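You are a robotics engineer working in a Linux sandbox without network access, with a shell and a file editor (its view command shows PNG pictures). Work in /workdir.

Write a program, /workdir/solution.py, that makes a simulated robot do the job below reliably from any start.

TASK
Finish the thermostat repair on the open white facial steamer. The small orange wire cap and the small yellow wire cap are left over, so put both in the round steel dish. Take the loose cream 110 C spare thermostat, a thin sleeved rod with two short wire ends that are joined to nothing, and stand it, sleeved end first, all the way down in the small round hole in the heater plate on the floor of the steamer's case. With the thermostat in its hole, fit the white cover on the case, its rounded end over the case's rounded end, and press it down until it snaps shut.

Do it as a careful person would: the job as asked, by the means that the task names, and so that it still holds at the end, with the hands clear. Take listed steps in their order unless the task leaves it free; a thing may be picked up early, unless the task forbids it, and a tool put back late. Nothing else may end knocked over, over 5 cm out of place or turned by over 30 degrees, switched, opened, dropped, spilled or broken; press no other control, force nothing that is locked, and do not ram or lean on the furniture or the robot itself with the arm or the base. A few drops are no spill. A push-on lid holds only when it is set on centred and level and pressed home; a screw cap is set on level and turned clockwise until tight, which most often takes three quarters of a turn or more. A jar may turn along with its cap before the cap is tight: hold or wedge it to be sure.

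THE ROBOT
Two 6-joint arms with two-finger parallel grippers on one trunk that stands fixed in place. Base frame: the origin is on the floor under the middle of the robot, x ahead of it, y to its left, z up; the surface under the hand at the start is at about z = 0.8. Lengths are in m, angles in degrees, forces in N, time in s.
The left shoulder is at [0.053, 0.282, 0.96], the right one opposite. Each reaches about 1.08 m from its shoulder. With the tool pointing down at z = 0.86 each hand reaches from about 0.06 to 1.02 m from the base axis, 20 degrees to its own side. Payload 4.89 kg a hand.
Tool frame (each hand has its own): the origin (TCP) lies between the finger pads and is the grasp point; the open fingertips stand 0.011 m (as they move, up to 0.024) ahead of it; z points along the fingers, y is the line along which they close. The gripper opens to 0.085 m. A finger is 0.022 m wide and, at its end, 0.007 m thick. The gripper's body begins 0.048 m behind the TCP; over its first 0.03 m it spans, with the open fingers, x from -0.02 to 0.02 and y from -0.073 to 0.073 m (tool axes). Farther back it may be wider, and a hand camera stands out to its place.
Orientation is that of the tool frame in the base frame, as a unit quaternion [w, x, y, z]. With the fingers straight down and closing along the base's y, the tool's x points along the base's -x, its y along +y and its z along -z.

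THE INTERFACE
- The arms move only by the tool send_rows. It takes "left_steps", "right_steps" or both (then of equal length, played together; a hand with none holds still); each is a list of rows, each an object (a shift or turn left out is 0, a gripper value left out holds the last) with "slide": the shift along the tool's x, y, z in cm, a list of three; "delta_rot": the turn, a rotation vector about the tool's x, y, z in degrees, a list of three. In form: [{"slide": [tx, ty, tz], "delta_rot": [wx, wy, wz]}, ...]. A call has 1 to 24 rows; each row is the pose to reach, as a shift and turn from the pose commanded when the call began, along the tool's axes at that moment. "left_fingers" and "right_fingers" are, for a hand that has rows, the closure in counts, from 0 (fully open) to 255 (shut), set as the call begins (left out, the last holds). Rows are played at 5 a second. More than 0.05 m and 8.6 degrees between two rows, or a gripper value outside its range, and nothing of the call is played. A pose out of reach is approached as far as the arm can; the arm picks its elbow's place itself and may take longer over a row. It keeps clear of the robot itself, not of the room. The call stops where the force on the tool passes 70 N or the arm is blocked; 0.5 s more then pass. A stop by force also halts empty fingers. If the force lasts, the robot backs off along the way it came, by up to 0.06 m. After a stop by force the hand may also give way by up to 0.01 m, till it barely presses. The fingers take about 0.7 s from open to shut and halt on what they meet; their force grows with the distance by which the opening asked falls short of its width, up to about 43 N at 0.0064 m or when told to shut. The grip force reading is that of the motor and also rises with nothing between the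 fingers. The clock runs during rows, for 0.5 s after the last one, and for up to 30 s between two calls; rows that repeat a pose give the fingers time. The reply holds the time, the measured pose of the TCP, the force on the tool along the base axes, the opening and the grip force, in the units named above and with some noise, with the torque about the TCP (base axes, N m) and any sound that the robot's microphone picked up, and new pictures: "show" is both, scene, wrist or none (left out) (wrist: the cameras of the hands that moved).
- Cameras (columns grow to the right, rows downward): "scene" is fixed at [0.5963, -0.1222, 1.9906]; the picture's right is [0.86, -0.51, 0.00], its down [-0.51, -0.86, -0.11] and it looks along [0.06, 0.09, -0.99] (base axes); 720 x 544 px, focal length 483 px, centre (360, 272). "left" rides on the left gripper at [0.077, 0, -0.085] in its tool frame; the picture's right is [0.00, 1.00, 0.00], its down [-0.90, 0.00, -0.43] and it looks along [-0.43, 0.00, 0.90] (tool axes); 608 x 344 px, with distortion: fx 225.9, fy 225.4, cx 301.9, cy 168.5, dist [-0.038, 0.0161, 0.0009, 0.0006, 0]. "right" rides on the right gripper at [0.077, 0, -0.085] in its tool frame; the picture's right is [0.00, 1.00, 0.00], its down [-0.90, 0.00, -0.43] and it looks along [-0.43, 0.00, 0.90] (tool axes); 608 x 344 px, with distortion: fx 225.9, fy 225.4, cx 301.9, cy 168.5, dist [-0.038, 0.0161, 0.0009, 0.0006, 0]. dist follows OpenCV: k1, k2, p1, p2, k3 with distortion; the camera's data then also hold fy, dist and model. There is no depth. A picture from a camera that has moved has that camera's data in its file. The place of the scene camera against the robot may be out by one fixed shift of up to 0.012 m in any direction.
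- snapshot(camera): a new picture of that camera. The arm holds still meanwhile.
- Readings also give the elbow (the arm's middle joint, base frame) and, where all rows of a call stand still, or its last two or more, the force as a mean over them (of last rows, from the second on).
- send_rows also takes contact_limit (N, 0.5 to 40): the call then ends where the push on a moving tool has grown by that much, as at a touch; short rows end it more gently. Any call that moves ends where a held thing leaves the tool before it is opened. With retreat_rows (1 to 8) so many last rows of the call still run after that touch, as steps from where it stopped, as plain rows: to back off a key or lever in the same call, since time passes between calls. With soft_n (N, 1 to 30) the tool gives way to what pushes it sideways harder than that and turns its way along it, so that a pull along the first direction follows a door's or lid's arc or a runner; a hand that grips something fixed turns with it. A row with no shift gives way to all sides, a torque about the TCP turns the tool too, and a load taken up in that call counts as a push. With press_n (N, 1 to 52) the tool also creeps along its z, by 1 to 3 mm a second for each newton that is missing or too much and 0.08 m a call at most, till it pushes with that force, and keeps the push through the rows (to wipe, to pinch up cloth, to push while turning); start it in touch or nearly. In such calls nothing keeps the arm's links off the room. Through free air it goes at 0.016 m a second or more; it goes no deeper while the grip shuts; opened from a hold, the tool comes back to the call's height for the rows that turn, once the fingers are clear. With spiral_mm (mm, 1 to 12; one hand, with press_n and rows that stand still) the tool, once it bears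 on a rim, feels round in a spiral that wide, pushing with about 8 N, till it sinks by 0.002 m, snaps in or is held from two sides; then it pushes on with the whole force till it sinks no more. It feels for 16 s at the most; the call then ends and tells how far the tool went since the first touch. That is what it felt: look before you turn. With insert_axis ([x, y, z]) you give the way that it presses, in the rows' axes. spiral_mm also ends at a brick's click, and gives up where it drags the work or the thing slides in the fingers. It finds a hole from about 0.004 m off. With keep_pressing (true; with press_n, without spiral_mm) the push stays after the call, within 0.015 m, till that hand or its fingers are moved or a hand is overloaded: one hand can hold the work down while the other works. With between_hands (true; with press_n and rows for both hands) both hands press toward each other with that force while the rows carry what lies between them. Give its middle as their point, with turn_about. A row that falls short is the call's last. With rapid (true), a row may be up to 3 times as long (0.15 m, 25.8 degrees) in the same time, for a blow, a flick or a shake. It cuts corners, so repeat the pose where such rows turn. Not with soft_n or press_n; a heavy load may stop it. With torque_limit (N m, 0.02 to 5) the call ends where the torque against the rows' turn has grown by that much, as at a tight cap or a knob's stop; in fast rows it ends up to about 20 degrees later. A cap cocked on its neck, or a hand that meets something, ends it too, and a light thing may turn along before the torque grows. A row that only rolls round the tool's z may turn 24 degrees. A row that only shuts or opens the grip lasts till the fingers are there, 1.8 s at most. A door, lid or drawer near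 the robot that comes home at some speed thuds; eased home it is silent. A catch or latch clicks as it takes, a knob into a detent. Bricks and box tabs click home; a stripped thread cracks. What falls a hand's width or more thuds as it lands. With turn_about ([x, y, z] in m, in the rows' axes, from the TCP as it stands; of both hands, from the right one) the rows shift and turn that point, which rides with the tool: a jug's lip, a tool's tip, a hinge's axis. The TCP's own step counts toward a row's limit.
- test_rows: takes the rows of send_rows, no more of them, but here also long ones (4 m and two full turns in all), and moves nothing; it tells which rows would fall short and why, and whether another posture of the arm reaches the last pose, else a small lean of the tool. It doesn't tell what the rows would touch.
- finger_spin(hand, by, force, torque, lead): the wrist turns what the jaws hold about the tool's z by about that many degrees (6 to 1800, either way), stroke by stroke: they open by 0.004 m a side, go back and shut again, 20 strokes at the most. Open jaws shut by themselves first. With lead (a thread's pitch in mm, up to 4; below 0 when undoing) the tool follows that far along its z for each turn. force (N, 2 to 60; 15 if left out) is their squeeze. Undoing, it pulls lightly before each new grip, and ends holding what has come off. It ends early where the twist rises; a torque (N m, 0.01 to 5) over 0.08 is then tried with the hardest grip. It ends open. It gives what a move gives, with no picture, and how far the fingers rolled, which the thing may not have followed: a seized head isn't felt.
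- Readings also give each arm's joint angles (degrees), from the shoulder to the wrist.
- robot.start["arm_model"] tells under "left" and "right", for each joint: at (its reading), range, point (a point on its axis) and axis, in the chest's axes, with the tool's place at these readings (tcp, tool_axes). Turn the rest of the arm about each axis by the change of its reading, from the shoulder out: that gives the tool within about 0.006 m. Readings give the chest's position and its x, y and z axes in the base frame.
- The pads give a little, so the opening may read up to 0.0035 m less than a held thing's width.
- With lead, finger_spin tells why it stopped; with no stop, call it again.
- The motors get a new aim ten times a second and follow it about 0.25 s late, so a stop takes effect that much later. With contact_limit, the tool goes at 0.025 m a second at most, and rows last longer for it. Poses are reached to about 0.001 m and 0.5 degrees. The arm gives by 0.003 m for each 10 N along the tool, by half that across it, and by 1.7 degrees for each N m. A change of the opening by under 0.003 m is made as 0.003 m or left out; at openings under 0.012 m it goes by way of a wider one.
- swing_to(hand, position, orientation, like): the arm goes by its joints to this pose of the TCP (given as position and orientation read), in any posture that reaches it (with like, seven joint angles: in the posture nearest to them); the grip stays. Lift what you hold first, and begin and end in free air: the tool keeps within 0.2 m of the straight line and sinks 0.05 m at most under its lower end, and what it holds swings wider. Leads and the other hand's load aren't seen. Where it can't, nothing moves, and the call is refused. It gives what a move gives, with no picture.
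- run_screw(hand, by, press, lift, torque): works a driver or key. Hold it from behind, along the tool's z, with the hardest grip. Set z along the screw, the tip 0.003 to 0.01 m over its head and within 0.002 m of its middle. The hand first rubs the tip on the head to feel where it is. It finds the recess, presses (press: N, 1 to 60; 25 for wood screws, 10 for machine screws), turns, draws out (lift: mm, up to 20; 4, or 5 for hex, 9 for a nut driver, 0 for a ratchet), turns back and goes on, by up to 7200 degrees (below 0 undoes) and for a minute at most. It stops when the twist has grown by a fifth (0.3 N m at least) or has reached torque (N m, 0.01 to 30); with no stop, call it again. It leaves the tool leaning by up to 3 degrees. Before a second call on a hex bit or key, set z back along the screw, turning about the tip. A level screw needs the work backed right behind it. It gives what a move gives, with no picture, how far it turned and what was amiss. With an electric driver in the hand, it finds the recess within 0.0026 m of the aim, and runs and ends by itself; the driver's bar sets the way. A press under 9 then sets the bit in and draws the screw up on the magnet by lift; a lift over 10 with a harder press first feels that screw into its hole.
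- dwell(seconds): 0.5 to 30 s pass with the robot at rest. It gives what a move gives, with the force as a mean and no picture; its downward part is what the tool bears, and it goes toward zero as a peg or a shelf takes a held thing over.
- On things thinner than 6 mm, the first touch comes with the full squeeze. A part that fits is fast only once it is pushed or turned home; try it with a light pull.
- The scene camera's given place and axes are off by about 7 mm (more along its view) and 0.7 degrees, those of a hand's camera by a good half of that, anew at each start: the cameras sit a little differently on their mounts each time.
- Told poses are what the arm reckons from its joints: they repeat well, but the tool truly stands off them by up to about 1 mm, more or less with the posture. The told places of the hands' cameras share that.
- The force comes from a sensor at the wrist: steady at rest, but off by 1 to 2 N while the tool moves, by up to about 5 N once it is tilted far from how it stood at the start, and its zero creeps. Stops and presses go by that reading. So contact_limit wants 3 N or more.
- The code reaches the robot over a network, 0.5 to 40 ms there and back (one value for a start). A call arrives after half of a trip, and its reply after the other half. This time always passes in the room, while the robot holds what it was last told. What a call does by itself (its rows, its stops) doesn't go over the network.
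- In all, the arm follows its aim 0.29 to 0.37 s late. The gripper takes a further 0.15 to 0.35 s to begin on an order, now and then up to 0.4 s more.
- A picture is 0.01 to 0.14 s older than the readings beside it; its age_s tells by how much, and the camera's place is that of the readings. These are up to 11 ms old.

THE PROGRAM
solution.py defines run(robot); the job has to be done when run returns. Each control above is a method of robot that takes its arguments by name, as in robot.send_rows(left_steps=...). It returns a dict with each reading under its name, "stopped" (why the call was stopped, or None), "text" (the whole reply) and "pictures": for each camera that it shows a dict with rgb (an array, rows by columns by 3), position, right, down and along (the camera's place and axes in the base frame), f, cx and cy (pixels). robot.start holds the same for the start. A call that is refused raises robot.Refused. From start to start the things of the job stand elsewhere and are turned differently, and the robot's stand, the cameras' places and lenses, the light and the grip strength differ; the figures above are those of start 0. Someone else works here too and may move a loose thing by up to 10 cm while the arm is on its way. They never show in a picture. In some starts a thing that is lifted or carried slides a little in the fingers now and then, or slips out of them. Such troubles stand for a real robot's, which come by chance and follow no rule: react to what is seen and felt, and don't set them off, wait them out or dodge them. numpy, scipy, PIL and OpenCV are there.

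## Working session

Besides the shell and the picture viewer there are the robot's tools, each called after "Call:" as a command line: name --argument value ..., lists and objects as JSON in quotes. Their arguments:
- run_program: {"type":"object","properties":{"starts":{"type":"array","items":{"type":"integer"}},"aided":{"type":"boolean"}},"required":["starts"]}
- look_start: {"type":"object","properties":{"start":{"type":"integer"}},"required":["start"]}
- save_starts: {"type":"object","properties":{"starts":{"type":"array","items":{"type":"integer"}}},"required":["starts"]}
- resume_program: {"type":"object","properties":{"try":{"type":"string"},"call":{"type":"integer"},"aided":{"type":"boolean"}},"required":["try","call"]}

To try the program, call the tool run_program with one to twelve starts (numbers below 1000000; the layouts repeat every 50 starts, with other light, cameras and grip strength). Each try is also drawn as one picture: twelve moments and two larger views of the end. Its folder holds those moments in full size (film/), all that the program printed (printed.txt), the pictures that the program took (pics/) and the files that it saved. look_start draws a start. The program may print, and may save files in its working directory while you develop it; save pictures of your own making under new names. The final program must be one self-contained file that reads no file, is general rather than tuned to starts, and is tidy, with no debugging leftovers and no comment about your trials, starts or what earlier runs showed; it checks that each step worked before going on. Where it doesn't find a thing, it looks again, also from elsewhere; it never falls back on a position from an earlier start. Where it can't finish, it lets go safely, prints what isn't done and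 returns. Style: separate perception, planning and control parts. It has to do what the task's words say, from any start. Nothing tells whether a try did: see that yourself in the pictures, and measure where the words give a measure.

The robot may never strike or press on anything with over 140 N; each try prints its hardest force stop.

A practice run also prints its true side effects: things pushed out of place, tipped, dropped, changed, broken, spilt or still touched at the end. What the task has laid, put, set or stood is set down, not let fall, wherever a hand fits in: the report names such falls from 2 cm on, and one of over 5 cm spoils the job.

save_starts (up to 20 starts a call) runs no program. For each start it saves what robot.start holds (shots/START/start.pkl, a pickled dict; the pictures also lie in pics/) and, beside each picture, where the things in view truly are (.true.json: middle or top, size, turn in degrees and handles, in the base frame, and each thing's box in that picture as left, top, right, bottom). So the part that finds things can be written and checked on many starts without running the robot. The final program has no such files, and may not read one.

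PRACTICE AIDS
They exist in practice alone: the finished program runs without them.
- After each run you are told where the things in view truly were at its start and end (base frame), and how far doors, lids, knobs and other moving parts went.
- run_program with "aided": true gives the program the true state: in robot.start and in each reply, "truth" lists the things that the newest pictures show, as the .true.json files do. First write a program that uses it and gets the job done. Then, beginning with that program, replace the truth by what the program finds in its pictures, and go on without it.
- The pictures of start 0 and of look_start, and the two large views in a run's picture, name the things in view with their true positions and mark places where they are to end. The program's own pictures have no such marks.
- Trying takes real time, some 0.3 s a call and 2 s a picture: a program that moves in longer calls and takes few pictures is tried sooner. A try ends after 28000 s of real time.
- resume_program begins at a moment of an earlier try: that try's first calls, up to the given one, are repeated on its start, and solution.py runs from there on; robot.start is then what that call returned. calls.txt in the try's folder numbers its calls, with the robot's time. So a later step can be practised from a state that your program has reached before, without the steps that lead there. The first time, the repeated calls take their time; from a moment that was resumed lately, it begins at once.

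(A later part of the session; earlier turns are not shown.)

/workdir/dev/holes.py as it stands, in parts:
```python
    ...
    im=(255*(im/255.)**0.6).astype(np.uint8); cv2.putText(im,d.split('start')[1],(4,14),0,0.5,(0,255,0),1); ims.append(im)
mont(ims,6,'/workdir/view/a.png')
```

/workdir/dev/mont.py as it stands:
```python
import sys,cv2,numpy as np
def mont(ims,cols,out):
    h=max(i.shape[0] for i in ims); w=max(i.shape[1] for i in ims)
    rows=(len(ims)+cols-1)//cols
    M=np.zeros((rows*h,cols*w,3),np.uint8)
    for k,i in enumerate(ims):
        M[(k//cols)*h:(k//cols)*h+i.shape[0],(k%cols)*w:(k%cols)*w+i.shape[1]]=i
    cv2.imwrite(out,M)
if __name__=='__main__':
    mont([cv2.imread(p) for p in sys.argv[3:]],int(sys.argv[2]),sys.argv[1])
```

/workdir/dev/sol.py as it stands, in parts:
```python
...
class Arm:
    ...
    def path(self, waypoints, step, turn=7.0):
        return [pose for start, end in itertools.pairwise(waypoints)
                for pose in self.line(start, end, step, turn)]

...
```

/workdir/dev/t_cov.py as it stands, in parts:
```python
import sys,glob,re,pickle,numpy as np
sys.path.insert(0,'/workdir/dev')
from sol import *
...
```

```bash
cd /workdir
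cp -r src src_old7; for s in 218 237; do echo == $s; sed -n '/Done: stand/,$p' runs/047_start$s/log.txt | cut -c1-125 | grep -v "share\|dark\| off \|steamer\|carried\|gripped\|span\|found"; done;  for s in 224 228; do echo == $s; sed -n '/held/,$p' runs/047_start$s/log.txt | cut -c1-125 | grep -v "share\|dark\| off "; done; G=0.9 python3 - <<'EOF'
import glob,cv2,sys
sys.path.insert(0,'/workdir/dev')
from mont import mont
ims=[]
for s in (26,1,2,5):
    f=sorted(glob.glob(f'/workdir/runs/036_start{s}/film/*'))[-1]
    im=cv2.imread(f); h,w=im.shape[:2]; im=im[int(.15*h):int(.7*h),int(.35*w):int(.9*w)]
    im=cv2.resize(im,(400,300)); cv2.putText(im,str(s),(4,14),0,0.5,(0,255,0),1); ims.append(im)
mont(ims,2,'/workdir/view/a.png')
EOF
```

```text
== 218
Done: stand the spare thermostat in the hole.
[290 p40] close cover [0.8523, -0.3764, 0.8099] h97.97
[306 p40] bench [0.8352, -0.2535, 0.8241] h97.87
Trouble: the right hand met something.
[352 p43] close cover [0.8192, -0.2119, 0.8092] h91.93
[366 p43] bench [0.8148, -0.0886, 0.8241] h91.62
[373 p43]    ! right stopped in row 6 (right hand): the held thing left the tool; the commanded pose is now the measured one 
Trouble: the cover slipped out of the right hand.
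[398 p46] close cover [0.8192, -0.2018, 0.8094] h92.61
[416 p46] bench [0.8132, -0.078, 0.8245] h92.19
[424 p46]    ! right stopped in row 7 (right hand): the force on the tool passed its limit at 86 N (the readings are from aft
Trouble: the right hand met something.
[450 p49] close cover [0.8184, -0.2086, 0.8092] h93.67
[468 p49] bench [0.8115, -0.085, 0.8244] h93.32
[492 p49] slid [0.8116, -0.0335, 0.8298] h92.27 0.0099
[509 p51] staged [0.8173, -0.1505, 0.809] h92.59 [0.817, -0.1516, 0.8117] h92.51 [ 0.  -1.  -0.1] 
[519 p51] bench [0.8124, -0.0133, 0.8296] h-87.37
[529 p51] bench [0.8211, -0.2893, 0.824] h92.16
[537 p53] held [0.8178, -0.1483, 0.831] h92.12 [0.0034, -0.0005, -0.017] h-0.42 [-0.   -0.04 -0.42] 
[552 p53] laid 0.2545 [ 0.0001  0.0002 -0.0103] [2.5, 21.6, -0.3] [0.2, -17.8, -0.6] 
[553 p53]    ! left stopped in row 4 (left hand): the held thing left the tool; the commanded pose is now the measured one No
[553 p53]    ! right stopped in row 4 (left hand): the held thing left the tool; the commanded pose is now the measured one N
[570 p54] seat [0.0005, 0.0011, 0.0033] h0.03 0.0013 
[579 p54] top 0.0004
[580 p54]    ! left None snap [0.6454, 0.0312, 0.9928] h-178.85 0.0000
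[586 p55] seat [0.0002, 0.0004, 0.0031] h0.04 0.0005 
Done: fit the cover and snap it shut.
== 237
Done: stand the spare thermostat in the hole.
[292 p36] close cover [0.9018, -0.4261, 0.8093] h97.93
[309 p36] bench [0.8846, -0.3038, 0.8242] h97.70
[323 p36]    ! right stopped in row 6 (right hand): the held thing left the tool; the commanded pose is now the measured one 
Trouble: the cover slipped out of the right hand.
[356 p39] close cover [0.8705, -0.3027, 0.8085] h91.60
[369 p39] bench [0.8667, -0.1794, 0.8245] h91.46
[384 p39] slid [0.8642, -0.0871, 0.8308] h91.94 0.0100
[404 p41] staged [0.8674, -0.2044, 0.809] h92.01 [0.8691, -0.2049, 0.8159] h91.64 [ 0.  -2.3 -0.4] 
[414 p41] bench [0.8627, -0.0701, 0.8306] h-88.42
[425 p41] bench [0.8729, -0.3443, 0.8236] h91.31
Trouble: the fingers did not come down on the bench.
[464 p44] close cover [0.8674, -0.2051, 0.8111] h91.57
[477 p46] staged [0.8678, -0.2045, 0.809] h92.01 [0.8692, -0.2046, 0.8156] h91.66 [ 0.  -2.3 -0.4] 
[488 p46] bench [0.8647, -0.0674, 0.8306] h-88.34
[496 p46] bench [0.8725, -0.344, 0.8238] h91.31
[505 p48] held [0.8689, -0.203, 0.8306] h90.78 [0.0019, 0.0005, -0.017] h-0.91 [ 0.   -1.   -0.91] 
[520 p48] laid 0.2552 [ 0.0001 -0.0002 -0.0096] [0.5, 1.1, -0.6] [-1.0, -3.8, -0.3] 
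[537 p49] seat [0.0009, 0.0007, 0.0037] h-0.02 0.0012 
[548 p49] top 0.0014
[551 p49]    ! left None snap [0.6971, -0.0201, 0.9932] h179.88 0.0000
[557 p50] seat [0.0004, 0.0006, 0.0038] h-0.30 0.0014 
Done: fit the cover and snap it shut.
== 224
[371 p46] held [0.8153, -0.2033, 0.8294] h92.59 [0.0018, 0.001, -0.0179] h0.90 [-0.   -0.25  0.9 ] 
[376 p46] carried 0.2544 14.0511 [0.0003 0.0004 0.0001] -0.1577 
[385 p46]    ! left stopped in row 1 (left hand): the held thing left the tool; the commanded pose is now the measured one No
[385 p46]    ! right stopped in row 1 (left hand): the held thing left the tool; the commanded pose is now the measured one N
Trouble: the hands lost their hold on the way.
[413 p47] seat [0.0005, -0.0007, 0.003] h-0.09 0.0010 
[413 p48] seat [0.0006, -0.0006, 0.0029] h-0.09 0.0010 
[424 p48] top 0.0005
[428 p48]    ! left None snap [0.6446, -0.0196, 0.9927] h-179.77 0.0000
[434 p49] seat [-0.0001, 0.0002, 0.003] h-0.00 0.0002 
Done: fit the cover and snap it shut.
== 228
[368 p43] held [0.8194, -0.2518, 0.8301] h91.92 [0.0033, 0.001, -0.0168] h0.23 [ 0.   -0.35  0.23] 
[372 p43] carried 0.2548 13.0979 [0.0001 0.0001 0.0002] 0.3154 
[379 p43] carried 0.2546 14.3355 [0.0002 0.0003 0.    ] -0.0764 
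[380 p43] carried 0.2555 14.5376 [-0.0001 -0.0001 -0.0002] -0.0529 
[381 p43] carried 0.2554 14.5937 [ 0.0001 -0.0002  0.0002] -0.0081 
[383 p43] laid 0.2554 [ 0.0002  0.0006 -0.0085] [1.0, 2.1, 1.6] [-1.1, 0.8, -2.6] 
[406 p44] seat [0.0004, -0.0007, 0.0016] h-0.19 0.0011 
[415 p44] top 0.0002
[415 p44]    ! left stopped in row 1 (left hand): the force on the tool passed its limit at 77 N (the readings are from after
[420 p45] seat [-0.0002, -0.0006, 0.0019] h-0.23 0.0011 
Done: fit the cover and snap it shut.
```

View /workdir/view/a.png

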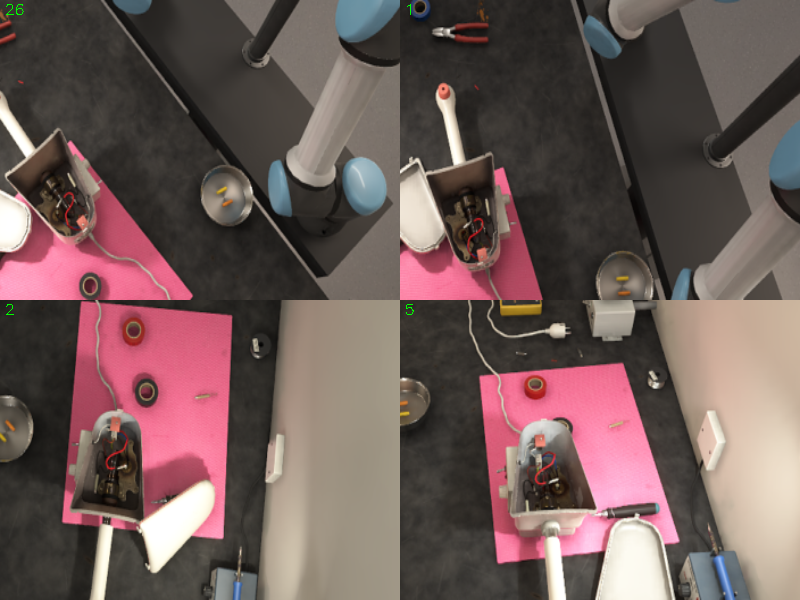

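```bash
cd /workdir && cat final.sh build.sh && wc -l src/*.py && cat src/5_job.py
```

```text
#!/bin/sh
cd /workdir; cat src/*.py | grep -v '^ *note(' | sed -e :a -e '/^\n*$/{$d;N;ba' -e '}' > solution.py
#!/bin/sh
cd /workdir; cat src/*.py > dev/sol.py; cat dev/sol.py dev/trace.py $1 > solution.py
  118 src/0_head.py
   84 src/1_shapes.py
  120 src/2a_camera.py
  108 src/2b_outline.py
  139 src/2c_small.py
   77 src/2d_things.py
  288 src/3_planning.py
  259 src/4_control.py
  395 src/5_job.py
 1588 total
# ---------------------------------------------------------------------------------------
# The job
# ---------------------------------------------------------------------------------------

TRIES = 12


class Job:
    """The steps of the repair, with what has been seen of the bench so far."""

    def __init__(self, robot):
        readings = dict(robot.start)
        self.hands = [Hand(robot, name, readings) for name in ("left", "right")]
        self.overview = []
        self.room = self.dish = self.cover = None
        self.thermostat_stood = False

    @property
    def case(self):
        return self.room.case

    def hands_for(self, point):
        """The hand on the point's side of the bench, and the other, which it sends out of the way."""
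        hand, other = self.hands if point[1] > self.case.origin[1] - 0.03 else self.hands[::-1]
        other.park(self.room)
        return hand, other

    def clear_hands(self):
        """Sets down what the hands hold, and parks them."""
        for hand in sorted(self.hands, key=lambda hand: hand.load is not None):
            if hand.load:
                hand.travel(self.room, [hand.load.rest], above=0.04)
                hand.feel(-0.06 * UP)
                hand.let_go()
            hand.park(self.room)

    # -- Looking ------------------------------------------------------------------------

    def look_over_bench(self, hand):
        views = hand.look_from(overview_poses(hand.arm))
        hand.park(self.room)
        return views

    def survey(self):
        """Finds the steamer, and calibrates the hand cameras on views of it."""
        self.clear_hands()
        seen = [self.look_over_bench(hand) for hand in self.hands]
        rough, _ = search_outline(seen[0] + seen[1], RIM, RIM_Z, BENCH_AREA, ALL_HEADINGS)
        note("rough", rough)
        self.overview = []
        for hand, views in zip(self.hands, seen):
            views += hand.look_from(ring_poses(hand.arm, rough.origin))
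            hand.park(self.room)
            self.overview += hand.calibrate(views)
        case = find_case(self.overview, around(rough.origin, 0.05))
        if case is None:
            raise Trouble("the open steamer was not found")
        self.room = Room(case)

    def find(self, name, finder):
        """Finds a thing in the last views of the whole bench, or else in new ones."""
        found = finder(self.overview, BENCH_AREA) if self.overview else None
        if found is None:
            self.clear_hands()
            self.overview = [view for hand in self.hands for view in self.look_over_bench(hand)]
            found = finder(self.overview, BENCH_AREA)
        if found is None:
            raise Trouble(f"the {name} was not found")
        note("found", name, found)
        return found

    def look_at(self, hand, place, distance, heading=None):
        hand.travel(self.room, viewpoints(hand.arm, place, distance, heading),
                    opening=None if hand.load else FULL_OPENING)
        return hand.look()

    def look_closely(self, hand, name, finder, place, distance, heading=None):
        """Looks where a thing was last seen, following it if it has moved; gives pose and view."""
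        heading = hand.arm.plane(place) if heading is None else heading
        for farther, turn in ((0.0, 0), (0.07, 50), (0.07, -50)):
            view = self.look_at(hand, place, distance + farther, heading + turn)
            found = finder([view], around(place, 0.15))
            if found is not None and (farther or np.linalg.norm(found.origin - place) > 0.05):
                place = found.origin
                view = self.look_at(hand, place, distance, heading + turn)
                found = finder([view], around(place, 0.05))
            note("close", name, found)
            if found is not None:
                return found, view
        self.overview = []
        raise Trouble(f"the {name} is no longer where it was seen")

    def measure_case(self, hand, turn):
        case, view = self.look_closely(hand, "steamer", find_case, self.case.origin, 0.22,
                                       self.case.heading + turn)
        self.room = Room(case)
        return view

    def touch_bench(self, hand, reach, lift):
        """Lowers the fingertips until they touch the bench or the mat, and lifts them just off it."""
        touched = hand.feel(-reach * UP)
        note("bench", hand.pose)
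        if not touched or hand.pose.world(FINGER_CORNERS)[:, 2].min() > BENCH_Z + 0.010:
            raise Trouble("the fingers did not come down on the bench")
        hand.move(hand.aim.at_height(hand.pose.origin[2] + lift))

    # -- The wire caps ------------------------------------------------------------------

    def measure_dish(self, hand):
        """Gives the number of caps in the dish."""
        try:
            self.dish, view = self.look_closely(hand, "dish", find_dish, self.dish.origin, 0.20)
        except Trouble:
            self.dish = None
            raise
        return count_caps_in_dish(view, self.dish)

    def pick_cap(self):
        def finder(views, area):
            return find_loose_cap(views, area, self.case, self.dish)

        rough = self.find("wire cap", finder)
        hand, _ = self.hands_for(rough.origin)
        cap, _ = self.look_closely(hand, "wire cap", finder, rough.origin, 0.19)
        hand.travel(self.room, cap_grasps(hand.arm, cap), above=0.03, opening=0.026)
        self.touch_bench(hand, 0.045, lift=0.001)
        hand.take(Load("wire cap", HAND[:1], (0.006, 0.016), hand.aim), opening=0.004)
        note("gripped", hand.pose, hand.opening)
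        return hand

    def put_cap_in_dish(self, hand):
        for _ in range(TRIES):
            side = -1 if self.measure_dish(hand) else 1
            hand.travel(self.room, dish_places(hand.arm, self.dish, side), above=0.04)
            touched = hand.feel(-0.05 * UP)
            note("down", hand.pose, hand.opening)
            if touched and find_dish([hand.look()], around(self.dish.origin, 0.01)):
                hand.let_go()
                return
        raise Trouble("the wire cap did not come down in the dish")

    def stow_caps(self):
        self.dish = self.dish or self.find("dish", find_dish)
        hand, _ = self.hands_for(self.dish.origin)
        for _ in range(2 - self.measure_dish(hand)):
            hand = self.pick_cap()
            self.put_cap_in_dish(hand)
        if self.measure_dish(hand) < 2:
            raise Trouble("there are not two wire caps to be seen in the dish")

    # -- The thermostat -----------------------------------------------------------------

    def pick_thermostat(self):
        """Lifts it by its sleeve; gives the hand that holds it, and the other."""
        def finder(views, area):
            return find_thermostat(views, area, self.case)

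        rough = self.find("thermostat", finder)
        hand, other = self.hands_for(rough.origin)
        rough, view = self.look_closely(hand, "thermostat", finder, rough.origin, 0.17)
        sleeve = measure_thermostat(view, rough)
        if sleeve is None:
            self.overview = []
            raise Trouble("what was taken for the thermostat does not look like it")
        note("sleeve", sleeve)
        hand.travel(self.room, [sleeve @ BY_SLEEVE.inverse()], above=0.03, opening=0.028)
        self.touch_bench(hand, 0.045, lift=0.001)
        hand.take(Load("thermostat", BY_SLEEVE.world([TIP, -2 * TIP]), (0.004, 0.009), hand.aim))
        note("gripped", hand.pose, hand.opening)
        return hand, other

    def hand_over(self, giver, taker):
        """Passes the thermostat on, so that it sticks out along the fingers, held by its wires."""
        give, take = handover_poses(giver.arm, self.dish)
        short = take.shifted(-0.06 * take.axes[:, 2])
        rest = lay_down_pose(taker.arm, giver.load.rest.world(BY_SLEEVE.origin))
        giver.travel(self.room, [give])
        taker.travel(self.room, [short], opening=0.026)
        taker.move(take, step=0.02)
        try:
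            taker.take(Load("thermostat", BY_WIRES.world([TIP]), (0.0005, 0.004), rest))
        except Trouble:
            taker.move(short, step=0.02)
            raise
        note("wires", taker.pose, taker.opening)
        giver.grip(0.028)
        giver.nudge(-0.04 * give.axes[:, 2])

    def measure_held_thermostat(self, watcher, holder):
        """Its frame in the tool frame of the hand that holds it."""
        expected = holder.pose @ BY_WIRES
        watcher.move(viewpoint(expected.origin, 0.18, watcher.aim.axes), opening=FULL_OPENING)
        rod, score = fit_sleeve(watcher.look(), expected, 0.012, range(-20, 21))
        note("rod", holder.pose.inverse() @ rod, score, rotation_vector(expected.axes.T @ rod.axes).round(1))
        if score < 0.5:
            raise Trouble("the thermostat is not to be seen in the hand")
        return holder.pose.inverse() @ rod

    def sink_thermostat(self, hand, mouth):
        """Lowers it until it sinks no more, and gives the depth of its tip under the mouth."""
        depth = -np.inf
        for force in (3.0, 4.0, 4.0, 4.0):
            before = depth
            if not hand.feel((mouth.origin[2] - HOLE_DEPTH - 0.012 - hand.aim.origin[2]) * UP, force):
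                raise Trouble("the thermostat met nothing where the hole should be")
            depth = mouth.origin[2] - hand.pose.origin[2]
            note("depth", hand.pose, depth)
            if not 0.004 < depth < HOLE_DEPTH - 0.003 or depth < before + 0.001:
                break
        return depth

    def insert_thermostat(self, hand, rod):
        """Feels for the hole, and lets go only where the rod has gone down to its bottom."""
        mouth = insertion_pose(self.case, rod)
        hand.travel(self.room, [mouth], above=0.14)
        try:
            hand.move(mouth.shifted(0.05 * UP), step=0.02)
            for offset in search_offsets():
                hand.move(mouth.shifted(offset).at_height(hand.aim.origin[2]))
                if self.sink_thermostat(hand, mouth) > HOLE_DEPTH - 0.006:
                    hand.let_go()
                    self.thermostat_stood = True
                    return
                hand.move(hand.aim.at_height(max(mouth.origin[2], hand.aim.origin[2]) + 0.004), step=0.015)
            raise Trouble("the thermostat did not find the hole")
        finally:
            hand.move(hand.aim.at_height(mouth.origin[2] + 0.14), step=0.015)

    def fit_thermostat(self):
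        if not self.thermostat_stood:
            giver, taker = self.pick_thermostat()
            self.hand_over(giver, taker)
            rod = self.measure_held_thermostat(giver, taker)
            giver.park(self.room)
            self.measure_case(taker, -79)
            self.insert_thermostat(taker, rod)
        view = self.measure_case(self.hands_for(self.case.world(HOLE))[0], -140)
        note("plain", hole_plainness([view], self.case))
        if hole_plainness([view], self.case) > 0.5:
            self.thermostat_stood = False
            raise Trouble("the hole still looks empty")

    # -- The cover ----------------------------------------------------------------------

    def slide_cover(self, hand, cover, route):
        """From beside the catch, moves in to the cover's wall, shuts, and follows the route."""
        try:
            hand.move(hand.aim.shifted(-0.008 * cover.axes[:, 0]), step=0.003)
            hand.take(Load("cover", HAND[:1], (0.008, 0.012), hand.aim))
            note("gripped", hand.pose, hand.opening)
            for pose in route:
                hand.creep(pose)
            hand.settle(route[-1])
            hand.feel(-0.01 * UP)
            note("slid", hand.pose, hand.opening)
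        finally:
            self.cover = hand.aim @ AT_CATCH.inverse()
            hand.grip(0.025)
            hand.nudge(0.08 * UP)

    def draw_cover_alongside(self):
        """Slides it over the bench to where both hands reach it, and gives that place."""
        rough, self.cover = self.cover or self.find("cover", find_cover), None
        hand, _ = self.hands_for(rough.origin)
        cover, _ = self.look_closely(hand, "cover", find_cover, rough.origin, 0.22, rough.heading - 90)
        self.cover, place = cover, alongside(self.case, cover)
        if cover_misfit(place, cover) > 0.005:
            hover = beside_catch(cover).shifted(0.02 * UP)
            above = 0.02 if self.room.is_clear(hover, hand.body) else 0.15
            hand.travel(self.room, [hover], above, opening=0.022)
            hand.creep(hover)
            self.touch_bench(hand, 0.03, lift=0.0005)
            self.overview = []
            self.slide_cover(hand, cover, drawing_route(cover, place, hand.aim.origin[2]))
            hand.move((place @ AT_CATCH).shifted(-0.1 * place.axes[:, 0]).at_height(CARRY_Z + 0.03))
        return place

    def reach_for_ends(self, pair, place):
        """Brings the hands down at the ends of the cover, if it still lies at the place."""
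        for hand, pose, opening in list(zip(pair.hands, above_ends(place), END_OPENINGS))[::-1]:
            hand.travel(self.room, [pose], opening=opening)
        cover = measure_cover([hand.look() for hand in pair.hands], place)
        note("staged", place, cover, cover and rotation_vector(place.axes.T @ cover.axes).round(1), truth(pair.hands[0].robot, "cover"))
        if cover is None or cover_misfit(place, cover) > 0.008:
            raise Trouble("the cover is not where it was drawn to")
        cover = Pose.level(cover.origin, cover.heading)
        for hand, pose in zip(pair.hands, beside_ends(cover, 0.01, 0.015)):
            hand.creep(pose)
            self.touch_bench(hand, 0.025, lift=0.0005)

    def carry_cover(self, pair):
        """Lifts it, sees how it is held, and sets it on the case."""
        pair.take(np.linalg.norm(AT_NOSE.origin - AT_REAR.origin))
        note("span", pair.span, pair.pose)
        pair.carry(pair.pose.shifted(0.02 * UP))
        expected = pair.pose @ Pose.level(-(AT_NOSE.origin + AT_REAR.origin) / 2, 0)
        cover = measure_cover([hand.look() for hand in pair.hands], expected)
        note("held", cover, cover and pair.pose.inverse() @ cover, cover and rotation_vector(pair.pose.axes.T @ cover.axes).round(2), truth(pair.hands[0].robot, "cover"))
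        route = cover and [pose @ cover.inverse() @ pair.pose for pose in carrying_route(cover, self.case)]
        if not route or not pair.can_follow(route):
            pair.set_down(0.025)
            raise Trouble("the cover cannot be carried as it is held")
        for pose in route + route[-1:]:
            pair.carry(pose)
            note("carried", pair.span, pair.squeeze, (pair.pose.origin - pose.origin).round(4), wrap(pair.pose.heading - pose.heading), truth(pair.hands[0].robot, "cover"))
        pair.set_down(COVER_FEET + 0.002)
        note("laid", pair.span, (pair.pose.origin - pose.origin).round(4), pair.hands[0].readings["left_ft_force"], pair.hands[0].readings["right_ft_force"], truth(pair.hands[0].robot, "cover"))

    def lay_cover(self, nose_hand, rear_hand):
        self.measure_case(nose_hand, -90)
        pair = Pair(nose_hand, rear_hand)
        place = self.draw_cover_alongside()
        try:
            self.reach_for_ends(pair, place)
            self.carry_cover(pair)
        finally:
            pair.let_go()
            for hand in pair.hands:
                hand.move(hand.aim.at_height(max(hand.aim.origin[2] + 0.03, CARRY_Z + 0.02)), step=0.02)

    def look_at_cover_on_case(self, hand):
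        """Gives its pose, or None if it is not to be seen there."""
        for turn in (0, 50, -50):
            view = self.look_at(hand, self.case.origin, 0.22, self.case.heading - 90 + turn)
            if looks_open(view, self.case):
                break
            cover = find_cover_on_case(view, self.case)
            note("seat", cover and self.case.inverse() @ cover, cover and cover_misfit(self.case, cover), truth(hand.robot, "cover"))
            if cover is not None:
                return cover
        return None

    def slide_cover_home(self, hand, cover):
        """Takes the cover by its catch where it lies askew on the rim, and slides it into its seat."""
        z = RIM_Z + FINGERTIPS + 0.001
        hand.travel(self.room, [beside_catch(cover).at_height(z)], above=0.04, opening=0.018)
        if hand.feel(-0.04 * UP):
            hand.move(hand.aim.at_height(hand.pose.origin[2] + 0.001))
        self.slide_cover(hand, cover, [(self.case @ AT_CATCH).at_height(hand.aim.origin[2] + 0.001)])

    def press_cover(self, hand):
        """Presses on it with growing force, if it lies low enough, until it snaps."""
        top = hand.travel(self.room, pressing_poses(hand.arm, self.case), above=0.03, opening=0.0)
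        hand.feel(-0.036 * UP)
        note("top", hand.pose.origin[2] - top.origin[2])
        if abs(hand.pose.origin[2] - top.origin[2]) < 0.005:
            for force in (20, 32, 42, 52):
                if not hand.heard_snap:
                    hand.press(force)
        hand.move(top.shifted(0.04 * UP), step=0.015)
        return hand.heard_snap

    def fit_cover(self):
        hand, other = self.hands_for(self.case.world(AT_CATCH.origin))
        if self.look_at_cover_on_case(hand) is None:
            self.lay_cover(hand, other)
            other.park(self.room)
        for _ in range(TRIES):
            cover = self.look_at_cover_on_case(hand)
            if cover is None:
                raise Trouble("the cover is not to be seen on the case")
            if hand.heard_snap:
                return
            if cover_misfit(self.case, cover) > 0.0035 or not self.press_cover(hand):
                self.slide_cover_home(hand, cover)
        raise Trouble("the cover did not snap shut")

    # -- The whole ----------------------------------------------------------------------

    def attempt(self, step):
        """Tries a step several times, with empty hands each time; tells whether it worked."""
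        for _ in range(TRIES):
            try:
                self.clear_hands()
                step()
                return True
            except Trouble as trouble:
                print(f"Trouble: {trouble}.")
        return False


def run(robot):
    job = Job(robot)
    steps = [("find the open steamer", job.survey),
             ("put both wire caps in the dish", job.stow_caps),
             ("stand the spare thermostat in the hole", job.fit_thermostat),
             ("fit the cover and snap it shut", job.fit_cover)]
    while steps and job.attempt(steps[0][1]):
        print(f"Done: {steps.pop(0)[0]}.")
    if not job.attempt(job.clear_hands):
        print("Not done: clear the hands.")
    for task, _ in steps:
        print(f"Not done: {task}.")
```

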